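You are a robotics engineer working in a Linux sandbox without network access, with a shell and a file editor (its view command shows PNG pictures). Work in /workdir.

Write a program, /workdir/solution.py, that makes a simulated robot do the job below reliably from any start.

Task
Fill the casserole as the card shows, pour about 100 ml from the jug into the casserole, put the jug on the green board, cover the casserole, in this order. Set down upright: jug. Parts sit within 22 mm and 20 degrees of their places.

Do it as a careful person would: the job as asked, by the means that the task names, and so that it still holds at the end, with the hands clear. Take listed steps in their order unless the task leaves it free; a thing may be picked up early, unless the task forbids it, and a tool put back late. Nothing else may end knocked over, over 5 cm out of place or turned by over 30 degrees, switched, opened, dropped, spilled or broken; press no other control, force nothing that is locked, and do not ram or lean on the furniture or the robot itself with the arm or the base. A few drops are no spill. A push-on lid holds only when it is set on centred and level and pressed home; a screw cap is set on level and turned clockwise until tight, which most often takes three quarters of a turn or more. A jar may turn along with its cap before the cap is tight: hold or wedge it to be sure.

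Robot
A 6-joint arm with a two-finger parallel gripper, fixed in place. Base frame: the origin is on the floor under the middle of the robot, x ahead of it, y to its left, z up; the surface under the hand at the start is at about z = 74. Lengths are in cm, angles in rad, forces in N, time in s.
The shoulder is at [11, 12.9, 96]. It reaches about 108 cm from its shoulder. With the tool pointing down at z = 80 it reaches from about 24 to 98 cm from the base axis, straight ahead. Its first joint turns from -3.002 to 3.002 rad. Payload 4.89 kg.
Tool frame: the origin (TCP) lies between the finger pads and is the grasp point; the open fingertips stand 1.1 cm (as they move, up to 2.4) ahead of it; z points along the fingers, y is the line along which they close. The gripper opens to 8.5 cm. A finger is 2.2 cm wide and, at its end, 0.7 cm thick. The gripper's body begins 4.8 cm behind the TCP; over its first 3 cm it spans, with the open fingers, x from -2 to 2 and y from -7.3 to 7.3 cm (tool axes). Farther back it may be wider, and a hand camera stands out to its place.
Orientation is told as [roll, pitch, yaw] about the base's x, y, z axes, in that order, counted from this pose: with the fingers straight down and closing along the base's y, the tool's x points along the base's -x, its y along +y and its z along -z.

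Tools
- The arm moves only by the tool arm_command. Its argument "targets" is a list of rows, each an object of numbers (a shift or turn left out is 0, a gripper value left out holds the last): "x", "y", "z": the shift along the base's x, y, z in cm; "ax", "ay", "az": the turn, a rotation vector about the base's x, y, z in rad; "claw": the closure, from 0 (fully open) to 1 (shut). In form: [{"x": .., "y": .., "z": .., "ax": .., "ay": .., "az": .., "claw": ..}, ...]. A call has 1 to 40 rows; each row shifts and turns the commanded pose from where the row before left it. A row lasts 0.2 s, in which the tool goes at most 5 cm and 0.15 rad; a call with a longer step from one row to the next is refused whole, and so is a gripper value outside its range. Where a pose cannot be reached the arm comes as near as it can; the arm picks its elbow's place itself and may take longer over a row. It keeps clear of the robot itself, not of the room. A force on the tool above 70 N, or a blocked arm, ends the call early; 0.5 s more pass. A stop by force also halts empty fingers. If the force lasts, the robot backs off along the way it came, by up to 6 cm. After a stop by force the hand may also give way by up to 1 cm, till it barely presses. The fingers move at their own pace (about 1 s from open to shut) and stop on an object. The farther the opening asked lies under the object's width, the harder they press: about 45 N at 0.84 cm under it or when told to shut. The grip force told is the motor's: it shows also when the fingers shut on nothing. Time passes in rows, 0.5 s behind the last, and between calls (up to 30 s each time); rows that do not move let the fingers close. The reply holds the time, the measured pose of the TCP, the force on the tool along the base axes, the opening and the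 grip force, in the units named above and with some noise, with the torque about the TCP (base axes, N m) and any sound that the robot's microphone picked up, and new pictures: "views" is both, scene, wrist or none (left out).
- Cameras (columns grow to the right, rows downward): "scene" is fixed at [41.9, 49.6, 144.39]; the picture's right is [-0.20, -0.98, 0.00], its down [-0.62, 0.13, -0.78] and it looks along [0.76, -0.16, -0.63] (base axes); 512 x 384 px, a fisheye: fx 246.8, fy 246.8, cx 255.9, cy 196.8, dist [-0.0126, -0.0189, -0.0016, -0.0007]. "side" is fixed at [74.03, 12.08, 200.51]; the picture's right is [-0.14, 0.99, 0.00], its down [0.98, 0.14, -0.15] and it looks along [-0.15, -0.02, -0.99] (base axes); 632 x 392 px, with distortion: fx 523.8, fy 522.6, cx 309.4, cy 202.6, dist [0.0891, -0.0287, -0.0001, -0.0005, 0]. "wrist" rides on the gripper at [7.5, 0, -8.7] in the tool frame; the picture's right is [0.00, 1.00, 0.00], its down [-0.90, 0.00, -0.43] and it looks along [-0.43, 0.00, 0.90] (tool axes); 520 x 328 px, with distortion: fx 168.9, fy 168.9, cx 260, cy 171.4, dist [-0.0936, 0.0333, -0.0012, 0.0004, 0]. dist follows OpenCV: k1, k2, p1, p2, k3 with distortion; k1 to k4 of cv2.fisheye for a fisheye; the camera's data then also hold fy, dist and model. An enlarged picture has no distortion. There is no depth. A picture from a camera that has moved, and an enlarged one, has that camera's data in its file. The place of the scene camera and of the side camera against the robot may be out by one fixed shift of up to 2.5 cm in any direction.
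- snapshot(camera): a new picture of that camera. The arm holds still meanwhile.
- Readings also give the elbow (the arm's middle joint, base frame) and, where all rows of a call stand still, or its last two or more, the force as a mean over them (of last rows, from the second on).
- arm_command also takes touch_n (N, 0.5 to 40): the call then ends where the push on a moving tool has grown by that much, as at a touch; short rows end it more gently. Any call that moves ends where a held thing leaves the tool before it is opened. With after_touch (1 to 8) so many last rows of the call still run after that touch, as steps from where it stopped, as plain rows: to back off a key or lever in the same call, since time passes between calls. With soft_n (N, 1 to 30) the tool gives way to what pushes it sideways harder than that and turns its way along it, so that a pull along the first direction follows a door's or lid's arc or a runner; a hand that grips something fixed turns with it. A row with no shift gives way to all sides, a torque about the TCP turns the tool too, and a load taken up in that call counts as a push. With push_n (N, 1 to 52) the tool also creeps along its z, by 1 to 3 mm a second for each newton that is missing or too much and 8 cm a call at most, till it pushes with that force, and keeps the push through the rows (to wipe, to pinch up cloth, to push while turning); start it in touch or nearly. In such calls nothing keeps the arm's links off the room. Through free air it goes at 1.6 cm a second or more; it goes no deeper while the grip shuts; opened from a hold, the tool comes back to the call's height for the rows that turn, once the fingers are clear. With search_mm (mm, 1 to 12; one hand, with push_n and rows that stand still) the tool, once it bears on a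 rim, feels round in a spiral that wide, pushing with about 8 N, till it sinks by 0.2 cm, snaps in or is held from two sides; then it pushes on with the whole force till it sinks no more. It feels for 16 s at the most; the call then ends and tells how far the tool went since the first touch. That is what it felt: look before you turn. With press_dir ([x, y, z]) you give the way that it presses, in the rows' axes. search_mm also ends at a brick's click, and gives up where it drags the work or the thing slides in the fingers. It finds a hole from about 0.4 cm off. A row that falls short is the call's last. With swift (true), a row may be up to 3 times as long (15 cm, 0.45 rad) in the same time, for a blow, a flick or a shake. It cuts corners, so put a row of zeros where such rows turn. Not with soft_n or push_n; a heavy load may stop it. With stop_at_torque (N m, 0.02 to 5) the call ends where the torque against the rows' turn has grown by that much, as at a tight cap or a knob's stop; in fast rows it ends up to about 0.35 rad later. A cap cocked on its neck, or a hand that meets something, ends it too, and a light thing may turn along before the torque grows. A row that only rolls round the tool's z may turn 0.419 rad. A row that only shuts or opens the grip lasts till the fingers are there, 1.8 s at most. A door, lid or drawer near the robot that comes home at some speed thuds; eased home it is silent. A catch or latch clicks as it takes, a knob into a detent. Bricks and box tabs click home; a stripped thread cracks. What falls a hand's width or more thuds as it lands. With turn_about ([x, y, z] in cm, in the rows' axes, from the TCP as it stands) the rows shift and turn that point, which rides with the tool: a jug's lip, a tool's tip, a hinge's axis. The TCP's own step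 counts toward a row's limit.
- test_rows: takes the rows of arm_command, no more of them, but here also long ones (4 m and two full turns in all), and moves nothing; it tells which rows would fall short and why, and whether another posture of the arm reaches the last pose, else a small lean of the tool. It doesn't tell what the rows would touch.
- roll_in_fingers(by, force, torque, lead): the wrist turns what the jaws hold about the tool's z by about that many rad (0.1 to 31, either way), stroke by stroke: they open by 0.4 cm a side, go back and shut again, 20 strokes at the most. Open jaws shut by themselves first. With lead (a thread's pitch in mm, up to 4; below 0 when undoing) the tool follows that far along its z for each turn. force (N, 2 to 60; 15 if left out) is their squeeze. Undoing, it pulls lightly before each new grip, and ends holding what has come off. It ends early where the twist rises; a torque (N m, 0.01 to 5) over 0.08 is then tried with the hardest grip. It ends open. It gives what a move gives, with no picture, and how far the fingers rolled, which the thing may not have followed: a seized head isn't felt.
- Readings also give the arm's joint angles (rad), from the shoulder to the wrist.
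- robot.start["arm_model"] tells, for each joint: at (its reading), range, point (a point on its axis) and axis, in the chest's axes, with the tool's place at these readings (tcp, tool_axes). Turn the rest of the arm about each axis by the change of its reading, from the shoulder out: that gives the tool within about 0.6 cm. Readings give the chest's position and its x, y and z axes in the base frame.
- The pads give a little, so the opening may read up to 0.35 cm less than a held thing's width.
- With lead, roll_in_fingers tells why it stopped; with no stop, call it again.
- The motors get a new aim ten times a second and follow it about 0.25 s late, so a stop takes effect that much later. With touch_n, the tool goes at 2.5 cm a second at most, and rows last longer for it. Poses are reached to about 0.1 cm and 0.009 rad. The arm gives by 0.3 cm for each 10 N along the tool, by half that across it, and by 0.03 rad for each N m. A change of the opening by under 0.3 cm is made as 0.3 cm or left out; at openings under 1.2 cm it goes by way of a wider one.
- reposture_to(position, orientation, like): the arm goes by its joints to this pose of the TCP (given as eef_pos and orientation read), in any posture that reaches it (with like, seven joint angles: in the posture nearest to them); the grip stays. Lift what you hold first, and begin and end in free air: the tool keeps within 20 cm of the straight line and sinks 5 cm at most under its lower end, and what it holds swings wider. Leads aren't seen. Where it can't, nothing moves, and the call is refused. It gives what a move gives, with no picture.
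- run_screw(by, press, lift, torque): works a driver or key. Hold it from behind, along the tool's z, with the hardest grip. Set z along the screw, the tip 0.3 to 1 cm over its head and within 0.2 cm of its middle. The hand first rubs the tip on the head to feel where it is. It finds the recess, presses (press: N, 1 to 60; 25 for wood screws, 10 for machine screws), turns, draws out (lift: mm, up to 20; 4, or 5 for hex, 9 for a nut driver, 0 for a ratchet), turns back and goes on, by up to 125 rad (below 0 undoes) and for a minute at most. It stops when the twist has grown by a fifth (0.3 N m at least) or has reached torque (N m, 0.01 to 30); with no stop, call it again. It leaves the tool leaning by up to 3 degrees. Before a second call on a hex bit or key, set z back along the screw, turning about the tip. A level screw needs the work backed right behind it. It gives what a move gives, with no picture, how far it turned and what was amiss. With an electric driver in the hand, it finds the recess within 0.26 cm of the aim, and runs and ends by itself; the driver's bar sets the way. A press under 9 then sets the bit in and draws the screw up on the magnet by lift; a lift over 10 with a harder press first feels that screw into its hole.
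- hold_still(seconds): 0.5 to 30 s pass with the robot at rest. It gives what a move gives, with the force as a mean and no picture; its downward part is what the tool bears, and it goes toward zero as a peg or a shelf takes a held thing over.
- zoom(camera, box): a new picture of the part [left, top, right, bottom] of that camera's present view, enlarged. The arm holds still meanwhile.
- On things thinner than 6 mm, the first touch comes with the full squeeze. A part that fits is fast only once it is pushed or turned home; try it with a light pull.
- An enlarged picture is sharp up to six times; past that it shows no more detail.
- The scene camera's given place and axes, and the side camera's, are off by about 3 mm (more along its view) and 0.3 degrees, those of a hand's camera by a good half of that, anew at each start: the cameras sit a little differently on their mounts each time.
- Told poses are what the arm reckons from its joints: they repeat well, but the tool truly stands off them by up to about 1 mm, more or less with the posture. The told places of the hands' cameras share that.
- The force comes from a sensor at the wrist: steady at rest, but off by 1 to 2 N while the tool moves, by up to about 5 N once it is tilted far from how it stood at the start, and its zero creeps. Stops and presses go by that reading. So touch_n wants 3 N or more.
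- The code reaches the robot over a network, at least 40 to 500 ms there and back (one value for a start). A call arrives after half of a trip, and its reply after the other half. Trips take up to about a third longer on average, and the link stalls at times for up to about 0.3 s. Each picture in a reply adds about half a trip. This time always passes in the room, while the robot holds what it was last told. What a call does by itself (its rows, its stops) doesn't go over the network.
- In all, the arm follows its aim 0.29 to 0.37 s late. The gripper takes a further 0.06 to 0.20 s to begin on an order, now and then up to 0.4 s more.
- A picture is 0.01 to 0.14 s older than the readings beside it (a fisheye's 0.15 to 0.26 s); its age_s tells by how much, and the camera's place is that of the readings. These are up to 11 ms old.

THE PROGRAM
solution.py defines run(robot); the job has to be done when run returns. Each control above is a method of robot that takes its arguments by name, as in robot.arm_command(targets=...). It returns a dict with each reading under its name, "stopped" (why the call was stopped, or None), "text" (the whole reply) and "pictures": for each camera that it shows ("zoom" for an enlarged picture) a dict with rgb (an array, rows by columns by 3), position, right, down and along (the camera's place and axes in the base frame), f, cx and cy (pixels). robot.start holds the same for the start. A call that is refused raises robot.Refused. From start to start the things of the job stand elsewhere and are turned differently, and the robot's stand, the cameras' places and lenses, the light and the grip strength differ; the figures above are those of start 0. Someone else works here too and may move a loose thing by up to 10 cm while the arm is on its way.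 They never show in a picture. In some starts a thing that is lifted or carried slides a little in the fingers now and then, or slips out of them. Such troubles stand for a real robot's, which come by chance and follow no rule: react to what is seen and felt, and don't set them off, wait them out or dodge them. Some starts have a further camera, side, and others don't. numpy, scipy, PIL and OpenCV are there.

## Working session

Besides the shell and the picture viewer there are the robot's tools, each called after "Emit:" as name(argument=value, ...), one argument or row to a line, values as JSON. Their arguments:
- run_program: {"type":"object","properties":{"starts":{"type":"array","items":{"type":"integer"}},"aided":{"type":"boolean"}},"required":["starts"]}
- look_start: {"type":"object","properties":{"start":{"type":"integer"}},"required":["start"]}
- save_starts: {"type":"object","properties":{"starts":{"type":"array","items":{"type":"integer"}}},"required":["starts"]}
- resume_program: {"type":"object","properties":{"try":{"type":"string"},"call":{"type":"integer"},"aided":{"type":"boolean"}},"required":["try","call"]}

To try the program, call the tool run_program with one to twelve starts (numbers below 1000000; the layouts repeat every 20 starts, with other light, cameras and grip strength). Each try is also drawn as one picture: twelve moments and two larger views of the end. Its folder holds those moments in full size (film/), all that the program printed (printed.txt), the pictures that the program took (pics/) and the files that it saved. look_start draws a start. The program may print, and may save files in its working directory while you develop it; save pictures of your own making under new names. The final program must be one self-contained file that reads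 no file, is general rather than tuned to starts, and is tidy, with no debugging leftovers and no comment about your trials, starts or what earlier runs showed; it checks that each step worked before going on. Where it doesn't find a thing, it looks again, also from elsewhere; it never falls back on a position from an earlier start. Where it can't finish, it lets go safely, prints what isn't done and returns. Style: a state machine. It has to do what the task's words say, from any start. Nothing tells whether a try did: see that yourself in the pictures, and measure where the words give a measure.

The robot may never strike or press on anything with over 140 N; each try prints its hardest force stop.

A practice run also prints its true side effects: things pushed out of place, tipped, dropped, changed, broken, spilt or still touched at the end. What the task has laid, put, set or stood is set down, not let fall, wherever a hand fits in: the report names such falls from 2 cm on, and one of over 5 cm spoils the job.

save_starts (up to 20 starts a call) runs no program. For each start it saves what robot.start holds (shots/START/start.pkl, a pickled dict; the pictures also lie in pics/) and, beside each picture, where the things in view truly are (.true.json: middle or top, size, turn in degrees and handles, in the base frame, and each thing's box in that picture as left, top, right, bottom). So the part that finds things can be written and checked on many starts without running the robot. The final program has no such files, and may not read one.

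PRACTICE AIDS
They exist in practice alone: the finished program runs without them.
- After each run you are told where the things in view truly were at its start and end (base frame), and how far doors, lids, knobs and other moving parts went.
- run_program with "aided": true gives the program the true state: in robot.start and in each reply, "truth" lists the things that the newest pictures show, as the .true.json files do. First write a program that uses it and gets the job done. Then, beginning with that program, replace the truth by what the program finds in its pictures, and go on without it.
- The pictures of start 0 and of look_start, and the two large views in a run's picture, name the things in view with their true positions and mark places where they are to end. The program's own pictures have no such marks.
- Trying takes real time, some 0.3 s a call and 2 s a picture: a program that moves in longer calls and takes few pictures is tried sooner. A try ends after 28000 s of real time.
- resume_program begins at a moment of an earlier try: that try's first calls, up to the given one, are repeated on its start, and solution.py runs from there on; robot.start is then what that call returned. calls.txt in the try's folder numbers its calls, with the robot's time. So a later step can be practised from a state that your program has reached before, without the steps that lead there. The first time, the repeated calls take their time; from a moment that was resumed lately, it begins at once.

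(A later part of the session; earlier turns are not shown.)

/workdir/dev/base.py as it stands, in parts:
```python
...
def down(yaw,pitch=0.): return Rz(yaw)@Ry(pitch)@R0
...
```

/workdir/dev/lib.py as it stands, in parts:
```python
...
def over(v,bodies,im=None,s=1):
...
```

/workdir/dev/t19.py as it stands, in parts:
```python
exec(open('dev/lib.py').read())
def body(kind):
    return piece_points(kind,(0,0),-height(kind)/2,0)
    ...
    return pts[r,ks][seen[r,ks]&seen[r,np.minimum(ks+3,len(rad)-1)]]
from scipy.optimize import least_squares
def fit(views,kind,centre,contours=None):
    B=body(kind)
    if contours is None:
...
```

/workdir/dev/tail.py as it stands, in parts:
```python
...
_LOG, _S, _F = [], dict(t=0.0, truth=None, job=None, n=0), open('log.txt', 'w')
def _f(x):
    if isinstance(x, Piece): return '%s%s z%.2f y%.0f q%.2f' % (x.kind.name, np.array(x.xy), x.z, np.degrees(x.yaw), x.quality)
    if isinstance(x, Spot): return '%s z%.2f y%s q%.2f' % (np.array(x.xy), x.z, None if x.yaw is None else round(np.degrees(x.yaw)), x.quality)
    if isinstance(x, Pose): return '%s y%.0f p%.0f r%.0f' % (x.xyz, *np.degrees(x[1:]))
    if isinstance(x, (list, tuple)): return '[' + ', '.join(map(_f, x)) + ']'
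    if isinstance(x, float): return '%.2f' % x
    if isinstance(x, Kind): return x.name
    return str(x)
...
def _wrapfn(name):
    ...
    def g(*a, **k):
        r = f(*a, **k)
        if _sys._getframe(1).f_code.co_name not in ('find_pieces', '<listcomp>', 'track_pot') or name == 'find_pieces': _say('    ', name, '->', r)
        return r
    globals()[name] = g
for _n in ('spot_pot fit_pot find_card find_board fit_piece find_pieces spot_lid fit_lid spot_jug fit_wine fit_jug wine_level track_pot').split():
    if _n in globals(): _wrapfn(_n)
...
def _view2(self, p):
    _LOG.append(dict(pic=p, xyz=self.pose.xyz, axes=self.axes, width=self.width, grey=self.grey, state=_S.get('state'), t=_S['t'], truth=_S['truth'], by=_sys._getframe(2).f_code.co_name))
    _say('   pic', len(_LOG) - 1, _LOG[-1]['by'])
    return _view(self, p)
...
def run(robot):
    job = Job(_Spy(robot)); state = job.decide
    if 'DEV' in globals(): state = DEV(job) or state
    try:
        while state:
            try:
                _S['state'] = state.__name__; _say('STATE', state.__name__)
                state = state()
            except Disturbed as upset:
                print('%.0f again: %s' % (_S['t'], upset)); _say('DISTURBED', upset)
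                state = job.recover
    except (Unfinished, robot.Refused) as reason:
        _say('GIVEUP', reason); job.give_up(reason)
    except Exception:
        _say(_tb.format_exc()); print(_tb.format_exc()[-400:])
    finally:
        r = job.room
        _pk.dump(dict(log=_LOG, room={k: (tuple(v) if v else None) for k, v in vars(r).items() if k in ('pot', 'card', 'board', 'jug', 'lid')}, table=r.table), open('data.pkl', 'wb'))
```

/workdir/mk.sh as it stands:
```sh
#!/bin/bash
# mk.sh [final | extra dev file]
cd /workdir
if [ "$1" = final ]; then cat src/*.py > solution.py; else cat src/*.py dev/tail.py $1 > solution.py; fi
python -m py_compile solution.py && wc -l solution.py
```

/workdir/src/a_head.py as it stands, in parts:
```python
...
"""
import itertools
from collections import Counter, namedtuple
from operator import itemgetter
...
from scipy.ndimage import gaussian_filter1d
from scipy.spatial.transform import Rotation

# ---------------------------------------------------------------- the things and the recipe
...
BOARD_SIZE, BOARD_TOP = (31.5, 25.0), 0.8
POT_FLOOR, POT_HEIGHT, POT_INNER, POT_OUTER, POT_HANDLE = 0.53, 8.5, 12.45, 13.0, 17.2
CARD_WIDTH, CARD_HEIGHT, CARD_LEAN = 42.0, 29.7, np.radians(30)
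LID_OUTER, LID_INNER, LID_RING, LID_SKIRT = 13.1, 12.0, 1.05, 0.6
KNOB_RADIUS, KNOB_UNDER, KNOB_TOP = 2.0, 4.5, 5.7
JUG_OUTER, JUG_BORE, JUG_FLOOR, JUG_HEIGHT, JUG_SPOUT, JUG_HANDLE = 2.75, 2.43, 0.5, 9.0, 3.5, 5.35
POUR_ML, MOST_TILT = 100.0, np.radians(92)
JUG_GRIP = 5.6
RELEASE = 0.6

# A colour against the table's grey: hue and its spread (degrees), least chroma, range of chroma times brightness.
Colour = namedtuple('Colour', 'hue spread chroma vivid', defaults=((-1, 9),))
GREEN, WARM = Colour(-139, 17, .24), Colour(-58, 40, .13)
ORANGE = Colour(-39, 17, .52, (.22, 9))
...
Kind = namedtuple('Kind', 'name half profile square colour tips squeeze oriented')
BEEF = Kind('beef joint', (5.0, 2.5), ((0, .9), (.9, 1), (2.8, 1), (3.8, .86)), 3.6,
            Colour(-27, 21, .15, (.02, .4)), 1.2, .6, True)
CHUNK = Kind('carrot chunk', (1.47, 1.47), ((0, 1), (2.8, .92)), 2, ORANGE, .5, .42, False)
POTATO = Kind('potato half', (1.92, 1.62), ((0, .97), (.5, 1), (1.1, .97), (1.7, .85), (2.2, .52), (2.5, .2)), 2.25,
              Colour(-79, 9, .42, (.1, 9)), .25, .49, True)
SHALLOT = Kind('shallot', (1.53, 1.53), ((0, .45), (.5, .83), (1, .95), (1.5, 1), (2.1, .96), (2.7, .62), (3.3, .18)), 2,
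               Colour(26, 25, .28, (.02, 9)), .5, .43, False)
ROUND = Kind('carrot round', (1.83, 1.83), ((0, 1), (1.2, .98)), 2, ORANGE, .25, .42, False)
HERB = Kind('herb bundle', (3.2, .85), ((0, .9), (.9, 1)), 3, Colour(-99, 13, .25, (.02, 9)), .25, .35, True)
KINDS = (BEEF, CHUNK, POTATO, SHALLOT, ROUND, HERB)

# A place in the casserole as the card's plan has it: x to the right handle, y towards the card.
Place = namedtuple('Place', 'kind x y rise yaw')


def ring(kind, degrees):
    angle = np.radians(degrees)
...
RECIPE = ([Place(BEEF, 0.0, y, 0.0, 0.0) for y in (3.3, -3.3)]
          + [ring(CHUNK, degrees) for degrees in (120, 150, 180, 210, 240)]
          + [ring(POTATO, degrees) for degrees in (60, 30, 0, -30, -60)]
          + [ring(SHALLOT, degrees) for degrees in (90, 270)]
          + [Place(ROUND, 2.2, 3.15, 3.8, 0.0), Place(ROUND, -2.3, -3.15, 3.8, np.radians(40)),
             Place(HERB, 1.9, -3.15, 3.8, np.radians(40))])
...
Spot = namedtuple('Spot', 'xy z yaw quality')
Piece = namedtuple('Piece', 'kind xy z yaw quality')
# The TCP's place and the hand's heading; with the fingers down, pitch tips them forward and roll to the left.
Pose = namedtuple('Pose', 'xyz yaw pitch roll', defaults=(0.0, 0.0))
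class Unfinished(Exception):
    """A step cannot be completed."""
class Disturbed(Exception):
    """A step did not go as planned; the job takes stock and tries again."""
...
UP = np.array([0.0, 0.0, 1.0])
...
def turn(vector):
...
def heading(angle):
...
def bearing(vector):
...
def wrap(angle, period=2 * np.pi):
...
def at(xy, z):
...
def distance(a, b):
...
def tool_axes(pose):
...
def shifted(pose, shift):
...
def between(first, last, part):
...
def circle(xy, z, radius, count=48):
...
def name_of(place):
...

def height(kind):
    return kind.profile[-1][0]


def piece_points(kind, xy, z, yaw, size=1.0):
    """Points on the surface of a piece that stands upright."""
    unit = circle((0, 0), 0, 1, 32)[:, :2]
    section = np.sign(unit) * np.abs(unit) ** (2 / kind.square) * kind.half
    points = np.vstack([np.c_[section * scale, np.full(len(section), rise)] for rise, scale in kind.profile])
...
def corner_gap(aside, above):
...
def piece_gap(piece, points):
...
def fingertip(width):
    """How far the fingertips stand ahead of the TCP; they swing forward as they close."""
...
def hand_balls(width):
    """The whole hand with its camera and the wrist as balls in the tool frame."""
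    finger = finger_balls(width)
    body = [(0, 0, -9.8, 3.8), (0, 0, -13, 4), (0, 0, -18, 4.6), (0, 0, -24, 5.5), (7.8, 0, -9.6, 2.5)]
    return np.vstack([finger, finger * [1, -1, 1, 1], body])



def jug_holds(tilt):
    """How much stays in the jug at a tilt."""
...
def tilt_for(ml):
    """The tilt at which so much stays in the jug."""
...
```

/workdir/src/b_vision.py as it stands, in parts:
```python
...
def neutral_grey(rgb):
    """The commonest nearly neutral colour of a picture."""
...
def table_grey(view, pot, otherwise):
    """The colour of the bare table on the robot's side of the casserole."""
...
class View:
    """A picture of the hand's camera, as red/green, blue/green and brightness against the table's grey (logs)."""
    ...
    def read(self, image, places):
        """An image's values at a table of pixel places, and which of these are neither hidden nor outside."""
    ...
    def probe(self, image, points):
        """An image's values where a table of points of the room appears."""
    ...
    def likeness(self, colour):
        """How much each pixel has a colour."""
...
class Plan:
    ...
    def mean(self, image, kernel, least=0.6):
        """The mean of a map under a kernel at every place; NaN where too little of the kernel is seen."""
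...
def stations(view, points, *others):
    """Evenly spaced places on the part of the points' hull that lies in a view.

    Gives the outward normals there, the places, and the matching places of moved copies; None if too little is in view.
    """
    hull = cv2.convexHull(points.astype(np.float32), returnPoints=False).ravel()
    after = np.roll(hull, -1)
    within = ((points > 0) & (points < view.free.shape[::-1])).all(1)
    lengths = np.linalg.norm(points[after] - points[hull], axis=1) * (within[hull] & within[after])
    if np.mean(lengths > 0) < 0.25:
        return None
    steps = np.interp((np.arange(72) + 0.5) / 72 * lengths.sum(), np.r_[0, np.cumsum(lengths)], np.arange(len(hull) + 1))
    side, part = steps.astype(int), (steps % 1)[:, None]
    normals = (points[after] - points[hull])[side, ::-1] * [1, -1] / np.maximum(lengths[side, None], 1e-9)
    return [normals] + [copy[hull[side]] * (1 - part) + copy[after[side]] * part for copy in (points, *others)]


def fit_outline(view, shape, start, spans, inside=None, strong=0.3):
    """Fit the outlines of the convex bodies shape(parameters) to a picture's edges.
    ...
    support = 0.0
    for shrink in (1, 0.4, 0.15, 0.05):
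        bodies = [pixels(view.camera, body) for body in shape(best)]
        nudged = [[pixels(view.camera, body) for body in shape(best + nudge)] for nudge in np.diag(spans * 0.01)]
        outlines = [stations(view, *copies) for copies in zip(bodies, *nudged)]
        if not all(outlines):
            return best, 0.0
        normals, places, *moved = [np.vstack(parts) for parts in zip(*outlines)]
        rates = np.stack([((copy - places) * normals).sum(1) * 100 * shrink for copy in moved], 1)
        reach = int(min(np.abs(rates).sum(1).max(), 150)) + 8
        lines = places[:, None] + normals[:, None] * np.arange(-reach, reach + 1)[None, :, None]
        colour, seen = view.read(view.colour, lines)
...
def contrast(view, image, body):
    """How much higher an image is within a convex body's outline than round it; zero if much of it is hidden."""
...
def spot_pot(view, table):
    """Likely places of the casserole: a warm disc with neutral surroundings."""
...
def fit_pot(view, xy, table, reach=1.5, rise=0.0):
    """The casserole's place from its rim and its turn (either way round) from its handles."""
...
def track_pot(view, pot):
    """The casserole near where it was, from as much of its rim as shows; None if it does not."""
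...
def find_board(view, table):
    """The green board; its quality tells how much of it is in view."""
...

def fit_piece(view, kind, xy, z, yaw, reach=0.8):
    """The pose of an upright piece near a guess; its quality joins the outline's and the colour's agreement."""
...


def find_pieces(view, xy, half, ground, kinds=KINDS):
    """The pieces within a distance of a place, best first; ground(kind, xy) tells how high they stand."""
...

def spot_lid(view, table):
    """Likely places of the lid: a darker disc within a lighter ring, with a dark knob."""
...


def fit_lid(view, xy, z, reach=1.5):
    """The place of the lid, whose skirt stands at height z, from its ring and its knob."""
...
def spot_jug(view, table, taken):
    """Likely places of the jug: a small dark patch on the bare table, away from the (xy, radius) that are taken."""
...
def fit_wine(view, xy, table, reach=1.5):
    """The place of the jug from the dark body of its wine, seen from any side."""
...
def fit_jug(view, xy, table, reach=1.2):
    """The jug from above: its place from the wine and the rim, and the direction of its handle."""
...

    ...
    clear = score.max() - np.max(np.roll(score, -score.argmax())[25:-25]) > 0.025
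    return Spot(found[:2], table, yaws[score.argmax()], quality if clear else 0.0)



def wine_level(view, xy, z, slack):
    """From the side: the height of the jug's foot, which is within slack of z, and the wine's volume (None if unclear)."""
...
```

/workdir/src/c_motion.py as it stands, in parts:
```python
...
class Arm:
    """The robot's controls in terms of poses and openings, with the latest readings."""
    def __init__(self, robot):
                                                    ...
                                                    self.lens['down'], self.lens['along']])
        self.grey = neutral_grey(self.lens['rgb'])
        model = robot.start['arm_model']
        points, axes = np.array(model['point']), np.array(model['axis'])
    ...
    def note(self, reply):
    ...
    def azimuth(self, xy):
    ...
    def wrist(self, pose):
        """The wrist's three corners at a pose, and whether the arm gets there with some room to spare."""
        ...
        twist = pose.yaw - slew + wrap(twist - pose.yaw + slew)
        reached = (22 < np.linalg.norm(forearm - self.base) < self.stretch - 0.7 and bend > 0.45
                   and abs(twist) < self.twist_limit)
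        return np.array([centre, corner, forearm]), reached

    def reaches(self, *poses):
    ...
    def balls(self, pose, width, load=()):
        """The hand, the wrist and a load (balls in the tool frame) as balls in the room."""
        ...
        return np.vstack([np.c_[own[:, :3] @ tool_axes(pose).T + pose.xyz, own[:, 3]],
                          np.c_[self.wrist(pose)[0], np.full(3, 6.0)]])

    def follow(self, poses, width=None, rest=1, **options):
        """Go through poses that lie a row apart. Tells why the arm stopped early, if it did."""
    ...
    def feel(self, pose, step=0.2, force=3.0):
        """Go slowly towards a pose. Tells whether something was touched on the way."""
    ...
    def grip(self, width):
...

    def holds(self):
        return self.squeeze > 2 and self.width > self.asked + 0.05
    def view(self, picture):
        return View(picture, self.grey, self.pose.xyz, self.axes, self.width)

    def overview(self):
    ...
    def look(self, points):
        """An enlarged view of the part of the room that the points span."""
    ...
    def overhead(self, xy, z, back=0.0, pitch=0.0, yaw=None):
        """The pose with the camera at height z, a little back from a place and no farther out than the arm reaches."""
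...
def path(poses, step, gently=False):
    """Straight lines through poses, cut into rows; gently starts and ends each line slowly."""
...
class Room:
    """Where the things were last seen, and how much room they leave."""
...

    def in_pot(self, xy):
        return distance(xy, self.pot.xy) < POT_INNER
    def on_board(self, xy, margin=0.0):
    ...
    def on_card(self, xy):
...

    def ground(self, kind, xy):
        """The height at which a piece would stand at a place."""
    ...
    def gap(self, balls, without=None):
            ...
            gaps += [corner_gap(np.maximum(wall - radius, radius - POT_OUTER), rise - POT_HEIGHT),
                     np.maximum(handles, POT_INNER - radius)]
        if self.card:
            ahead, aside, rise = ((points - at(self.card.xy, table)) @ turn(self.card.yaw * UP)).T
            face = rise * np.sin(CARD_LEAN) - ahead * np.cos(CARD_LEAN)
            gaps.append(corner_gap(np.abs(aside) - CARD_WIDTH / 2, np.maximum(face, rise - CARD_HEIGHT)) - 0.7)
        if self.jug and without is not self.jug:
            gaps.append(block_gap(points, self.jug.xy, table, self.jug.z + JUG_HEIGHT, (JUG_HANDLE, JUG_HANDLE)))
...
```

```bash
cd /workdir && python - <<'E'
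import re
s=open('src/a_head.py').read()
s=s.replace("((0, 1), (2.8, .92)), 2, ORANGE","((0, 1), (1.4, .98), (2.65, .93), (2.8, .84)), 2, ORANGE")
s=s.replace("((0, .97), (.5, 1), (1.1, .97), (1.7, .85), (2.2, .52), (2.5, .2))","((0, .96), (.7, 1), (1.3, .94), (1.85, .78), (2.25, .52), (2.5, .2))")
s=s.replace("((0, .45), (.5, .83), (1, .95), (1.5, 1), (2.1, .96), (2.7, .62), (3.3, .18))","((0, .62), (.3, .84), (.8, .98), (1.4, 1), (2, .87), (2.5, .7), (3.2, .2))")
open('src/a_head.py','w').write(s)
E
python dev/t19.py | cut -c1-150; sed -i 's/p\[6\]\*8\]/p[6]*8, W*((B@turn(p[3:6]).T)[:,2].min()+centre[2]+p[2]-(74.04 if centre[1]<-10 else 74.57))*np.ones(6)]/' dev/t19.py; sed -i 's/^def body/W=0.3\ndef body/' dev/t19.py; python dev/t19.py | cut -c1-150
```

```text
0 potato half true 0 63.0 | fit rms 0.028 tilt 5 dir -28 [ 0.06 -0.11  0.24] s0.00 | alt 0.041 tilt 178 1.0s 
1 potato half true 0 63.0 | fit rms 0.034 tilt 13 dir -111 [ 0.   -0.23  0.24] s-0.00 | alt 0.042 tilt 157 0.7s 
2 potato half true 180 -85.0 | fit rms 0.035 tilt 175 dir -152 [-0.1  -0.09  0.23] s-0.01 | alt 0.039 tilt 16 0.7s 
3 potato half true 180 -85.0 | fit rms 0.038 tilt 17 dir -115 [-0.09 -0.19  1.29] s-0.01 | alt 0.038 tilt 172 0.7s 
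4 potato half true 180 -85.0 | fit rms 0.030 tilt 177 dir -153 [-0.09 -0.06  0.21] s-0.00 | alt 0.037 tilt 16 0.7s 
5 potato half true 157 -11.0 | fit rms 0.034 tilt 160 dir 78 [ 0.03 -0.08 -0.05] s0.02 | alt 0.048 tilt 32 0.7s 
6 potato half true 157 -11.0 | fit rms 0.031 tilt 156 dir 89 [ 0.02 -0.02  0.02] s0.02 | alt 0.041 tilt 9 0.8s 
7 carrot chunk true 0 -27.0 | fit rms 0.045 tilt 2 dir -39 [-0.05 -0.    0.27] s-0.01 | alt 0.087 tilt 88 0.6s round 0.078
8 carrot chunk true 0 -27.0 | fit rms 0.044 tilt 1 dir -85 [-0.01  0.01  0.24] s-0.00 | alt 0.084 tilt 87 0.6s round 0.082
9 carrot chunk true 92 -27.0 | fit rms 0.029 tilt 92 dir 62 [-0.02 -0.    0.12] s-0.01 | alt 0.077 tilt 28 0.5s round 0.085
10 carrot chunk true 92 -27.0 | fit rms 0.036 tilt 91 dir 63 [-0.01 -0.01  0.15] s-0.01 | alt 0.075 tilt 5 0.5s round 0.084
11 carrot chunk true 92 -27.0 | fit rms 0.033 tilt 91 dir 63 [-0.02  0.01  0.13] s-0.01 | alt 0.081 tilt 9 0.5s round 0.088
12 carrot chunk true 92 8.0 | fit rms 0.082 tilt 86 dir -78 [ 0.02 -0.11  0.25] s-0.04 | alt 0.093 tilt 20 0.7s round 0.093
13 carrot chunk true 92 8.0 | fit rms 0.078 tilt 91 dir 98 [-0.06 -0.    0.28] s0.00 | alt 0.098 tilt 165 0.7s round 0.096
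14 shallot true 0 -66.0 | fit rms 0.034 tilt 4 dir -45 [-0.04 -0.05  0.25] s0.01 | alt 0.041 tilt 173 0.8s 
15 shallot true 0 -66.0 | fit rms 0.035 tilt 2 dir -16 [ 0.   -0.03  0.21] s0.02 | alt 0.043 tilt 176 0.7s 
16 shallot true 86 -31.0 | fit rms 0.029 tilt 85 dir 64 [-0.   -0.07  0.16] s0.01 | alt 0.058 tilt 161 0.6s 
17 shallot true 86 -31.0 | fit rms 0.027 tilt 85 dir 64 [ 0.01 -0.04  0.12] s0.01 | alt 0.057 tilt 164 0.6s 
18 shallot true 86 -31.0 | fit rms 0.036 tilt 83 dir 65 [-0.02 -0.04  0.19] s0.00 | alt 0.064 tilt 167 0.6s 
19 shallot true 113 29.0 | fit rms 0.033 tilt 112 dir 98 [ 0.03 -0.03  0.18] s-0.00 | alt 0.057 tilt 40 0.6s 
20 shallot true 113 29.0 | fit rms 0.038 tilt 114 dir 96 [ 0.01 -0.01  0.29] s-0.01 | alt 0.054 tilt 165 0.6s 
0 potato half true 0 63.0 | fit rms 0.028 tilt 5 dir -28 [ 0.06 -0.11  0.23] s0.00 | alt 0.049 tilt 178 0.8s 
1 potato half true 0 63.0 | fit rms 0.034 tilt 4 dir 49 [ 0.08 -0.06  0.23] s0.00 | alt 0.050 tilt 162 0.8s 
2 potato half true 180 -85.0 | fit rms 0.036 tilt 175 dir -146 [-0.09 -0.09  0.22] s-0.01 | alt 0.046 tilt 17 0.8s 
3 potato half true 180 -85.0 | fit rms 0.038 tilt 172 dir -21 [ 0.07 -0.06  0.15] s-0.00 | alt 0.044 tilt 20 0.8s 
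4 potato half true 180 -85.0 | fit rms 0.030 tilt 177 dir -149 [-0.09 -0.06  0.21] s-0.00 | alt 0.043 tilt 38 0.7s 
5 potato half true 157 -11.0 | fit rms 0.034 tilt 160 dir 79 [ 0.03 -0.08 -0.05] s0.02 | alt 0.048 tilt 33 0.7s 
6 potato half true 157 -11.0 | fit rms 0.031 tilt 156 dir 89 [ 0.02 -0.02  0.  ] s0.02 | alt 0.046 tilt 33 0.7s 
7 carrot chunk true 0 -27.0 | fit rms 0.046 tilt 3 dir -33 [-0.05 -0.    0.26] s-0.01 | alt 0.087 tilt 88 0.6s round 0.084
8 carrot chunk true 0 -27.0 | fit rms 0.045 tilt 2 dir -78 [-0.01  0.01  0.23] s-0.00 | alt 0.084 tilt 87 0.8s round 0.085
9 carrot chunk true 92 -27.0 | fit rms 0.029 tilt 92 dir 62 [-0.02 -0.    0.12] s-0.01 | alt 0.079 tilt 28 0.7s round 0.087
10 carrot chunk true 92 -27.0 | fit rms 0.036 tilt 91 dir 63 [-0.01 -0.01  0.15] s-0.01 | alt 0.075 tilt 4 0.5s round 0.084
11 carrot chunk true 92 -27.0 | fit rms 0.033 tilt 91 dir 63 [-0.02  0.01  0.13] s-0.01 | alt 0.081 tilt 9 0.6s round 0.090
12 carrot chunk true 92 8.0 | fit rms 0.082 tilt 86 dir -78 [ 0.02 -0.11  0.24] s-0.04 | alt 0.093 tilt 20 0.8s round 0.095
13 carrot chunk true 92 8.0 | fit rms 0.078 tilt 91 dir 98 [-0.06 -0.    0.26] s0.00 | alt 0.094 tilt 27 0.7s round 0.097
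14 shallot true 0 -66.0 | fit rms 0.035 tilt 4 dir -34 [-0.03 -0.05  0.24] s0.01 | alt 0.046 tilt 168 0.8s 
15 shallot true 0 -66.0 | fit rms 0.036 tilt 3 dir -9 [ 0.01 -0.03  0.21] s0.02 | alt 0.049 tilt 176 0.9s 
16 shallot true 86 -31.0 | fit rms 0.029 tilt 84 dir 64 [-0.   -0.07  0.15] s0.01 | alt 0.055 tilt 37 0.9s 
17 shallot true 86 -31.0 | fit rms 0.027 tilt 85 dir 64 [ 0.01 -0.04  0.12] s0.01 | alt 0.060 tilt 11 0.8s 
18 shallot true 86 -31.0 | fit rms 0.036 tilt 83 dir 65 [-0.02 -0.04  0.18] s0.00 | alt 0.065 tilt 22 0.8s 
19 shallot true 113 29.0 | fit rms 0.034 tilt 112 dir 98 [ 0.04 -0.03  0.17] s-0.00 | alt 0.057 tilt 40 0.9s 
20 shallot true 113 29.0 | fit rms 0.040 tilt 114 dir 96 [ 0.01 -0.01  0.26] s-0.01 | alt 0.056 tilt 164 0.7s 
```

```bash
cd /workdir && cp -r src src_v1 && python - <<'E'
def rep(path, *pairs):
    s=open(path).read()
    for a,b in pairs:
        assert s.count(a)==1,(s.count(a),a)
        s=s.replace(a,b)
    open(path,'w').write(s)

rep('src/a_head.py',
("from scipy.spatial.transform import Rotation\n","from scipy.optimize import least_squares\nfrom scipy.spatial.transform import Rotation\n"),
("""JUG_GRIP = 5.6
RELEASE = 0.6
""","""JUG_GRIP = 5.6
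RELEASE, IN_PLACE = 0.6, 1.6
"""),
(s:=open('src/a_head.py').read())[s.index("BEEF = Kind("):s.index("# A place in the casserole")] and (s[s.index("BEEF = Kind("):s.index("# A place in the casserole")],
"""BEEF = Kind('beef joint', (5.0, 2.5), ((0, .9), (.9, 1), (2.8, 1), (3.8, .86)),
            3.6, Colour(-27, 21, .15, (.02, .4)), 1.2, .6, True)
CHUNK = Kind('carrot chunk', (1.46, 1.46), ((0, .99), (1.4, 1), (2.65, .94), (2.8, .85)),
             2, ORANGE, .5, .4, False)
POTATO = Kind('potato half', (1.92, 1.62), ((0, .96), (.7, 1), (1.3, .94), (1.85, .78), (2.25, .52), (2.5, .2)),
              2.25, Colour(-79, 9, .42, (.1, 9)), .25, .49, True)
SHALLOT = Kind('shallot', (1.53, 1.53), ((0, .62), (.3, .84), (.8, .98), (1.4, 1), (2, .87), (2.5, .7), (3.2, .2)),
               2, Colour(26, 25, .28, (.02, 9)), .5, .43, False)
ROUND = Kind('carrot round', (1.83, 1.83), ((0, .99), (.6, 1), (1.2, .98)),
             2, ORANGE, .25, .42, False)
HERB = Kind('herb bundle', (3.2, .85), ((0, .9), (.9, 1)),
            3, Colour(-99, 13, .25, (.02, 9)), .25, .35, True)
KINDS = (BEEF, CHUNK, POTATO, SHALLOT, ROUND, HERB)
TUMBLERS = (CHUNK, POTATO, SHALLOT, ROUND)

"""),
("Piece = namedtuple('Piece', 'kind xy z yaw quality')\n",
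"""# A piece that has tipped over has its top tilted towards its yaw; the tilt is None until it has been examined.
Piece = namedtuple('Piece', 'kind xy z yaw quality tilt', defaults=(0.0,))
"""),
("""def height(kind):
    return kind.profile[-1][0]
""","""def height(kind):
    return kind.profile[-1][0]


def alike(*kinds):
    \"\"\"The kinds that have the colour of one of these.\"\"\"
    return [other for other in KINDS if any(other.colour == kind.colour for kind in kinds)]
"""),
("""    return np.vstack([finger, finger * [1, -1, 1, 1], body])



""","""    return np.vstack([finger, finger * [1, -1, 1, 1], body])


"""),
)

rep('src/b_vision.py',
("""def fit_piece(view""",'''def track_board(view, board):
    """The board near where it was, from as much of its edge as shows; None if it does not."""
    unit = circle((0, 0), 0, 1, 64)
    edge = np.sign(unit) * np.abs(unit) ** 0.04 * np.r_[BOARD_SIZE, 0] / 2
    edge = np.vstack([edge + (np.roll(edge, 1, 0) - edge) * part for part in np.arange(0, 1, 0.125)])
    edge *= 1 - 1e-6 * (edge ** 2).sum(1, keepdims=True)
    for spans in ([2, 2, 0.05], [10, 10, 0.2]):
        found, quality = fit_outline(view, lambda p: [edge @ turn(p[2] * UP).T + at(p, board.z)], [*board.xy, board.yaw],
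                                     spans, view.likeness(GREEN))
        if quality > 0.7:
            return Spot(found[:2], board.z, found[2], quality)
    return None


def fit_piece(view'''),
("""def spot_lid(view""",'''def trace(view, colour, centre):
    """The outline of the patch of a colour round a point, as points of the room that are as far away as that one."""
    ray = (centre - view.eye) / np.linalg.norm(centre - view.eye)
    across = np.cross(ray, view.camera['down'])
    spokes = circle((0, 0), 0, 1)[:, :2] @ [across, np.cross(ray, across)] / np.linalg.norm(across)
    radii = np.arange(0.4, 3.2, 0.03)
    points = centre + spokes[:, None] * radii[None, :, None]
    colours, seen = view.probe(view.colour, points)
    edge = np.tanh(12 * np.linalg.norm(gaussian_filter1d(colours, 1.2, axis=1, order=1), axis=2))
    score = (0.5 * edge + 0.09 * np.cumsum(view.probe(view.likeness(colour), points)[0] - 0.4, 1)) * seen
    total, links = np.zeros(len(radii)), []
    for spoke in np.vstack([score] * 3):
        ways = total - 5 * np.subtract.outer(radii, radii) ** 2
        total, links = ways.max(1) + spoke, [ways.argmax(1)] + links
    steps = list(itertools.accumulate(links, lambda step, link: link[step], initial=total.argmax()))
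    chosen = np.arange(len(spokes)), np.array(steps[2 * len(spokes) - 1:len(spokes) - 1:-1])
    return points[chosen][seen[chosen] & np.roll(seen, -3, 1)[chosen]]


def tangent_planes(views, colour, centre):
    """The middle of a patch that shows in several views, and the planes (normal, offset) that touch it; or None."""
    for _ in range(3):
        outlines = [trace(view, colour, centre) for view in views]
        if min(map(len, outlines)) < 24:
            return None
        rays = [outline.mean(0) - view.eye for view, outline in zip(views, outlines)]
        across = [np.eye(3) - np.outer(ray, ray) / (ray @ ray) for ray in rays]
        centre = np.linalg.solve(sum(across), sum(each @ view.eye for each, view in zip(across, views)))
    normals = np.vstack([np.cross(np.gradient(outline, axis=0), outline - view.eye)
                         for view, outline in zip(views, outlines)])
    normals /= np.linalg.norm(normals, axis=1, keepdims=True)
    return centre, normals, (normals * np.vstack(outlines)).sum(1)


def fit_tumbled(views, piece):
    """A piece in whatever way it lies, from its outlines in several views; None if they do not show one."""
    planes = tangent_planes(views, piece.kind.colour, at(piece.xy, piece.z + 1.3))
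    if not planes:
        return None
    centre, normals, offsets = planes

    def misses(p, body):
        points = (1 + p[6]) * body @ turn(p[3:6]).T + p[:3]
        return np.r_[(normals @ points.T).max(1) - offsets, 8 * p[6], [0.3 * (points[:, 2].min() - piece.z)] * 6]

    fits = []
    for kind, start in itertools.product(alike(piece.kind), Rotation.create_group('O').as_rotvec()):
        body = piece_points(kind, (0, 0), -max(kind.profile, key=itemgetter(1))[0], 0.0)
        fit = least_squares(misses, np.r_[centre, start, 0], loss='cauchy', f_scale=0.08, max_nfev=25, args=(body,))
        fits.append((np.sqrt(2 * fit.cost / len(offsets)), kind, fit.x[:3], turn(fit.x[3:6]), body))
    misfit, kind, waist, axes, body = min(fits, key=itemgetter(0))
    points = body @ axes.T + waist
    quality = np.mean([contrast(view, view.likeness(kind.colour), points) for view in views])
    if quality < 0.3 or misfit > 0.11:
        return None
    top = -axes[:, 2] if kind.colour is ORANGE and axes[2, 2] < 0 else axes[:, 2]
    tilt, foot = np.arccos(np.clip(top[2], -1, 1)), points[:, 2].min()
    foot = piece.z if foot < piece.z + 0.4 else foot
    if 0.35 < tilt < 2.9:
        return Piece(kind, waist[:2], foot, bearing(top), quality, tilt)
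    return Piece(kind, waist[:2], foot, bearing(axes[:, 0]), quality, np.pi * (tilt > 1))


def spot_lid(view'''),
("""quality if clear else 0.0)



""","""quality if clear else 0.0)


"""),
)

rep('src/c_motion.py',
("""        self.grey = neutral_grey(self.lens['rgb'])
""","""        self.grey, self.trim = neutral_grey(self.lens['rgb']), np.zeros(3)
"""),
("""        reached = (22 < np.linalg.norm(forearm - self.base) < self.stretch - 0.7 and bend > 0.45
                   and abs(twist) < self.twist_limit)
""","""        reached = (15 < np.linalg.norm(forearm - self.base) < self.stretch - 0.7 and bend > 0.45
                   and np.linalg.norm(forearm - self.base + 10 * UP) > 22 and abs(twist) < self.twist_limit)
"""),
("np.c_[self.wrist(pose)[0], np.full(3, 6.0)]","np.c_[self.wrist(pose)[0], [6.0, 7.0, 7.5]]"),
("""    def holds(self):""",'''    def press(self, force, **options):
        """Bear down on what is touched."""
        self.note(self.robot.arm_command(targets=[{'x': 0.0}] * 5, push_n=force, press_dir=[0, 0, -1], **options))

    def holds(self):'''),
("""        return View(picture, self.grey, self.pose.xyz, self.axes, self.width)
""","""        picture = dict(picture, position=picture['position'] + self.axes @ self.trim)
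        return View(picture, self.grey, self.pose.xyz, self.axes, self.width)
"""),
("""                     np.maximum(handles, POT_INNER - radius)]
""","""                     np.maximum(handles, POT_INNER - radius), corner_gap(SURVEYED - radius, rise - POT_HEIGHT)]
"""),
("""            gaps.append(corner_gap(np.abs(aside) - CARD_WIDTH / 2, np.maximum(face, rise - CARD_HEIGHT)) - 0.7)
""","""            gaps += [corner_gap(np.abs(aside) - CARD_WIDTH / 2, np.maximum(face, rise - CARD_HEIGHT)) - 0.7,
                     WALL_BEHIND_CARD - ahead]
"""),
("""    def ground(self, kind, xy):""",'''    def free_spots(self, piece):
        """The roomiest places on the board for a piece, as (room, xy)."""
        board, spots = self.board, []
        reach = np.array(BOARD_SIZE) / 2 - piece.kind.half[0] - 1.5
        for x, y in itertools.product(np.linspace(-reach[0], reach[0], 7), np.linspace(-reach[1], reach[1], 6)):
            xy = board.xy + (turn(board.yaw * UP) @ [x, y, 0])[:2]
            gaps = [piece_gap(other, at(xy, board.z + 0.5)) for other in self.loose if other is not piece]
            spots.append((min(gaps, default=99) - piece.kind.half[0], xy))
        return sorted(spots, key=lambda spot: 0.02 * np.hypot(*spot[1]) - min(spot[0], 6))[:14]

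    def ground(self, kind, xy):'''),
)
rep('src/a_head.py',("LID_OUTER, LID_INNER","WALL_BEHIND_CARD, SURVEYED = 15.5, 72.0\nLID_OUTER, LID_INNER"))
E
cat > src/d_job.py <<'E'


# ---------------------------------------------------------------- planning grasps

LEANS = (0, 0.08, 0.14, 0.2, -0.1, 0.28, -0.2, 0.36, -0.3, 0.45, 0.55, 0.65)
LOWEST_PITCH, HIGHEST_PITCH = np.radians([-60, 45])

# How a piece is taken and, unless it goes to its place in the casserole, where it is put and how far it is rolled there.
Move = namedtuple('Move', 'cost piece take gape put drag', defaults=(None, 0.0))


def cheapest(options):
    return min(filter(None, options), key=itemgetter(0), default=None)


def pinch(piece, yaw, pitch, roll):
    """The pose with the pads round a piece and the fingertips just over its foot."""
    axes, half = tool_axes(Pose(UP, yaw, pitch, roll)), piece.kind.half[1]
    tip = fingertip(2 * half)
    lowest = min((axes @ [x, y, tip])[2] for x in (-1.1, 1.1) for y in (-half - 0.5, half + 0.5))
    tips = piece.kind.tips if abs(pitch) < 0.5 else min(piece.kind.tips, 0.25)
    return Pose(at(piece.xy - axes[:2, 2] * (tip - 0.8), piece.z + tips - lowest), yaw, pitch, roll)


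def girth(piece, yaw):
    """How wide a piece is at most between fingers with a heading."""
    lengthwise = piece.tilt or abs(wrap(yaw - piece.yaw, np.pi)) > 0.5
    return 2 * piece.kind.half[0 if lengthwise else 1]


def hand_yaws(arm, xy, first, count):
    outward = arm.azimuth(xy)
    return outward + wrap(first + 2 * np.pi * np.arange(count) / count - outward)


def crowding(arm, room, pose, width, without=None):
    """A cost for coming down on a pose with little room; infinite if it is out of reach."""
    if not arm.reaches(pose, shifted(pose, 11 * UP)):
        return np.inf
    gap = room.gap(np.vstack([arm.balls(shifted(pose, rise * UP), width) for rise in (0, 2, 5)]), without)
    return 4 * max(0.4 - gap, 0) + 0.3 * max(1 - gap, 0)


def plan_take(arm, room, piece, pose, failed):
    """Taking a piece in a pose, with the fingers wide or narrow; None if out of reach. failed lists (xy, yaw) tried."""
    tried = sum(distance(xy, piece.xy) < 1.5 and abs(wrap(pose.yaw - yaw, np.pi)) < 0.4 for xy, yaw in failed)
    awkward = 0.15 * abs(pose.yaw - arm.azimuth(piece.xy)) + 3 * abs(pose.roll) + tried
    gapes = [(girth(piece, pose.yaw) + play, cost) for play, cost in ((1.8, 0), (0.9, 0.2))]
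    move = cheapest(Move(awkward + cost + crowding(arm, room, pose, gape, piece), piece, pose, gape) for gape, cost in gapes)
    return move if move.cost < np.inf else None


def plain_takes(arm, room, piece, failed, crosswise=False):
    """The ways to take a piece with the hand as upright as the reach allows, cheapest first."""
    outward, moves = arm.azimuth(piece.xy), []
    if piece.kind.oriented or piece.tilt:
        yaws = hand_yaws(arm, piece.xy, piece.yaw, 4 if crosswise and piece.kind in (POTATO, CHUNK) else 2)
    else:
        yaws = hand_yaws(arm, piece.xy, outward, 12)
    for yaw in yaws:
        poses = (pinch(piece, yaw, lean * np.cos(outward - yaw), lean * np.sin(outward - yaw)) for lean in LEANS)
        move = next(filter(None, (plan_take(arm, room, piece, pose, failed) for pose in poses)), None)
        moves += [move._replace(cost=move.cost + abs(move.take.pitch))] if move else []
    return sorted(moves, key=itemgetter(0))


def swing_takes(arm, room, piece, failed):
    """The ways to take a tipped piece so that pitching the hand sets it upright or nearly so, as (move, swing)."""
    tilts = [piece.tilt] + [piece.tilt - np.pi] * (piece.kind.colour is ORANGE) + [-np.pi] * (piece.tilt == np.pi)
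    options = []
    for tilt, (yaw, sense) in itertools.product(tilts, zip(hand_yaws(arm, piece.xy, piece.yaw, 2), (1, -1))):
        size, way = min(abs(tilt), HIGHEST_PITCH - LOWEST_PITCH), sense * np.sign(tilt)
        for low in {LOWEST_PITCH, HIGHEST_PITCH - size, np.clip(-0.6 * size, LOWEST_PITCH, HIGHEST_PITCH - size)}:
            move = plan_take(arm, room, piece, pinch(piece, yaw, low + size * (way < 0), 0.0), failed)
            if move and (abs(tilt) - size < 0.35 or piece.kind.colour is not ORANGE):
                drag = -3.5 * way * (abs(tilt) - size > 0.6)
                options.append((move._replace(cost=move.cost + 0.3 * abs(low + 0.55 * size), drag=drag), way * size))
    return sorted(options, key=lambda option: option[0].cost)


def plan_place(arm, room, goal, take):
    """The cheapest pose for setting what was taken in a pose on its place in the casserole, as (cost, pose), or None."""
    first, count = (goal.yaw, 2) if goal.kind.oriented else (bearing(goal.xy - room.pot.xy), 12)
    options = []
    for yaw in hand_yaws(arm, goal.xy, first, count):
        put = pinch(goal, yaw, take.pitch, 0.0 if goal.kind is BEEF else take.roll)
        twist = abs(yaw - take.yaw) + abs(yaw - arm.azimuth(goal.xy))
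        options.append((crowding(arm, room, put, 2 * goal.kind.half[1] + RELEASE) + 0.03 * twist, put))
    return cheapest(option for option in options if option[0] < np.inf)


def plan_direct(arm, room, piece, goal, failed):
    """The best way to take an upright piece straight to its place, or None."""
    plans = [(move, plan_place(arm, room, goal, move.take)) for move in plain_takes(arm, room, piece, failed)[:3]]
    best = cheapest((move.cost + put[0], move) for move, put in plans if put)
    return best and best[1]


def plan_aside(arm, room, move, swing=0.0):
    """A move completed by the best free place on the board, where a piece still tipped can be set upright; or None."""
    piece, take, options = move.piece, move.take, []
    for space, xy in room.free_spots(piece):
        for yaw in hand_yaws(arm, xy, take.yaw, 12):
            goal = piece._replace(xy=xy, z=room.board.z, yaw=piece.yaw + yaw - take.yaw)
            put = pinch(goal, yaw, take.pitch + swing, take.roll)
            end = shifted(put, move.drag * heading(yaw))
            cost = max(crowding(arm, room, pose, move.gape, piece) for pose in [put] + [end] * bool(move.drag))
            cost += 0.5 * max(2 - space, 0) + 0.05 * abs(yaw - take.yaw) + 9 * (not room.on_board(end.xyz[:2]))
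            options.append((cost + 2 * (not swing and distance(xy, piece.xy) < 3), put, goal))
    options = sorted((option for option in options if option[0] < np.inf), key=itemgetter(0))
    if piece.tilt and not swing:
        options = [(cost + min([after.cost for after, _ in swing_takes(arm, room.without(piece), goal, ())] + [9]), put, goal)
                   for cost, put, goal in options[:120:2]]
    best = cheapest(options)
    return best and move._replace(cost=move.cost + best[0], put=best[1])


def plan_detour(arm, room, piece, failed):
    """The best move that prepares a piece: setting it upright, or setting it or its nearest neighbour aside; or None."""
    swings = swing_takes(arm, room, piece, failed) if piece.tilt and not room.in_pot(piece.xy) else []
    best = cheapest(plan_aside(arm, room, move, swing) for move, swing in swings[:3])
    neighbours = [other for other in room.loose if other is not piece and piece_gap(other, at(piece.xy, other.z)) < 5.5]
    neighbours.sort(key=lambda other: piece_gap(other, at(piece.xy, other.z)))
    for extra, other in zip((1.0, 1.5, 1.7), [piece] + neighbours):
        for move in plain_takes(arm, room, other, failed, crosswise=True)[:1]:
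            if not best or move.cost + extra < best.cost:
                best = cheapest([best, plan_aside(arm, room, move._replace(cost=move.cost + extra))])
    return best


def backed_off(pose, length):
    return shifted(pose, -length * tool_axes(pose)[:, 2])


def plan_jug_grasp(arm, room, xy, z, yaws, pitches):
    """A slanted pose with the TCP on the jug's axis that can be entered along the fingers, or None."""
    options, outward = [], arm.azimuth(xy)
    for yaw, pitch in itertools.product(outward + wrap(np.array(yaws) - outward), pitches):
        pose = Pose(at(xy, z + JUG_GRIP), yaw, pitch)
        way = [pose, backed_off(pose, 4), backed_off(pose, 9), shifted(pose, 11 * UP)]
        if arm.reaches(*way):
            gap = min(room.gap(arm.balls(each, arm.opening), room.jug) for each in way)
            options.append((3 * max(2 - gap, 0) - pitch + 0.2 * abs(yaw - arm.pose.yaw), gap, pose))
    _, gap, pose = min(options, key=itemgetter(0), default=(0, 0, None))
    return pose if gap > 0.3 else None


def pouring(room, upright, sag, tilt):
    """The pose with the jug tilted forward, its lip just over a free part of the casserole's floor.

    upright is the hand's pose with the jug upright, and sag how far the jug has slid down in the fingers.
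    """
    lip = tool_axes(upright).T @ (JUG_OUTER * heading(upright.yaw) + (JUG_HEIGHT - JUG_GRIP - sag) * UP)
    pose = Pose(at(room.pot.xy, room.table + max(7.2 + JUG_HEIGHT * np.cos(tilt), POT_HEIGHT + 1)), upright.yaw,
                upright.pitch - tilt)
    return shifted(pose, 4.5 * heading(upright.yaw) - tool_axes(pose) @ lip)


def plan_pour(arm, room, upright, sag):
    """The hand's upright pose from which to pour, best along the gap between the joints; None if there is none."""
    options, outward = [], arm.azimuth(room.pot.xy)
    for off in np.radians(np.arange(0, 360, 10)):
        pose = upright._replace(yaw=outward + wrap(room.pot.yaw + off - outward))
        way = [pouring(room, pose, sag, tilt) for tilt in np.linspace(0, MOST_TILT, 7)]
        if arm.reaches(*way):
            gap = min(room.gap(arm.balls(each, arm.width), room.jug) for each in way)
            options.append((3 * max(1.5 - gap, 0) + abs(wrap(off, np.pi)) + 0.15 * abs(pose.yaw - upright.yaw), way[0]))
    return min(options, key=itemgetter(0), default=(0, None))[1]


def knob_pose(lid, yaw, pitch):
    pose = Pose(at(lid.xy, lid.z + KNOB_UNDER + 0.6), yaw, pitch)
    return backed_off(pose, fingertip(2 * KNOB_RADIUS) - 1.1)
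E
cat > src/e_job.py <<'E'


# ---------------------------------------------------------------- the job

class Job:
    """The state machine: each state does one step, checks it and returns the next state."""

    def __init__(self, robot):
        self.arm, self.room = Arm(robot), Room()
        self.tries, self.failed = Counter(), []
        self.held = self.taken = self.move = None
        self.first_ml, self.levels = None, []
        self.sag = self.tilt = 0.0
        self.surveyed = self.counted = self.inspected = self.poured = self.jug_put = self.covered = False

    def attempt(self, what, most):
        self.tries[what] += 1
        if self.tries[what] > most:
            raise Unfinished(f'could not {what}')
        return self.tries[what]

    def missing(self):
        return [place for place in RECIPE if place not in self.room.filled]

    def decide(self):
        if self.held == 'jug':
            return self.put_jug if self.poured else self.gauge_wine
        if self.held == 'lid':
            return self.cover
        if self.held:
            return self.set_aside if self.move.put else self.place_piece
        if not self.surveyed:
            return self.find_casserole
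        if any(piece.tilt is None for piece in self.room.loose):
            return self.examine_piece
        if self.missing():
            return self.choose_piece if self.counted else self.count_pieces
        if not self.inspected:
            return self.inspect_filling
        if not self.jug_put:
            return self.take_jug
        if not self.covered:
            return self.take_lid
        return self.finish

    # ------------------------------------------------------------ moving about

    def aloft(self, pose):
        """A pose raised so that the hand and what it holds clear everything but the card."""
        hang = {'jug': JUG_GRIP + self.sag + 2.2, 'lid': KNOB_TOP + 3.5}.get(self.held, 5.5)
        return pose._replace(xyz=at(pose.xyz, max(pose.xyz[2], self.room.table + POT_HEIGHT + hang)))

    def load(self):
        """What is held, as balls in the tool frame."""
        if not self.held:
            return ()
        axes = tool_axes(self.taken)
        if self.held == 'jug':
            return [np.r_[(2.8 - JUG_GRIP - self.sag) * UP @ axes, 3.0]]
        if self.held == 'lid':
            return [np.r_[point @ axes, 1.5] for point in circle((0, 0), -KNOB_UNDER, LID_OUTER - 1.3, 24)]
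        length, radius = self.held.half
        return [[side * (length - radius), 0, 3.3 - radius, radius] for side in (1, -1)]

    def clear(self, pose):
        """Whether the hand can stand in a pose with room to spare."""
        arm = self.arm
        return arm.reaches(pose) and self.room.gap(arm.balls(pose, arm.opening, self.load())) > 1.5

    def travel(self, goal, width=None):
        """Rise if need be, go across by a way that clears the things, and come down on a pose."""
        arm, room = self.arm, self.room
        first, last = self.aloft(arm.pose), self.aloft(goal)
        middle = between(first, last, 0.5)
        inward = 0.3 * UP - heading(arm.azimuth(middle.xyz))
        ways = [[first, last]] + [[first, shifted(middle, pull * inward), last] for pull in (6, 12, 20)]
        ways += [[first, shifted(middle, 8 * UP)._replace(pitch=middle.pitch if self.held in ('jug', 'lid') else 0.0), last]]

        def flaws(way):
            poses = [first] + path(way, 4.5)
            gaps = [room.gap(arm.balls(pose, max(arm.width, width or 0), self.load())) for pose in poses]
            return max(min(1.2, gaps[0], gaps[-1]) - 0.1 - min(gaps), 0), not arm.reaches(*poses[1:-1])

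        way = ways[0] if not any(flaws(ways[0])) else min(ways, key=flaws)
        way = [pose for pose, before in zip(way, [arm.pose] + way) if np.linalg.norm(pose.xyz - before.xyz) > 0.2]
        careful = self.held in ('jug', 'lid')
        arm.move(*way, goal, step=3.5 if careful else 4.5, width=width, gently=careful)

    def look_from(self, xy, rise, back, pitch=0.0, yaw=None):
        """Bring the camera over a place, or as near as there is room, the fingers wide open if they are empty."""
        arm, room = self.arm, self.room
        poses = [arm.overhead(xy, room.table + rise, back + more, pitch, yaw) for more in (0, 4, 8, 12, 16)]
        self.travel(next(filter(self.clear, poses), poses[0]), None if self.held else arm.opening)

    def lookouts(self, *shifts):
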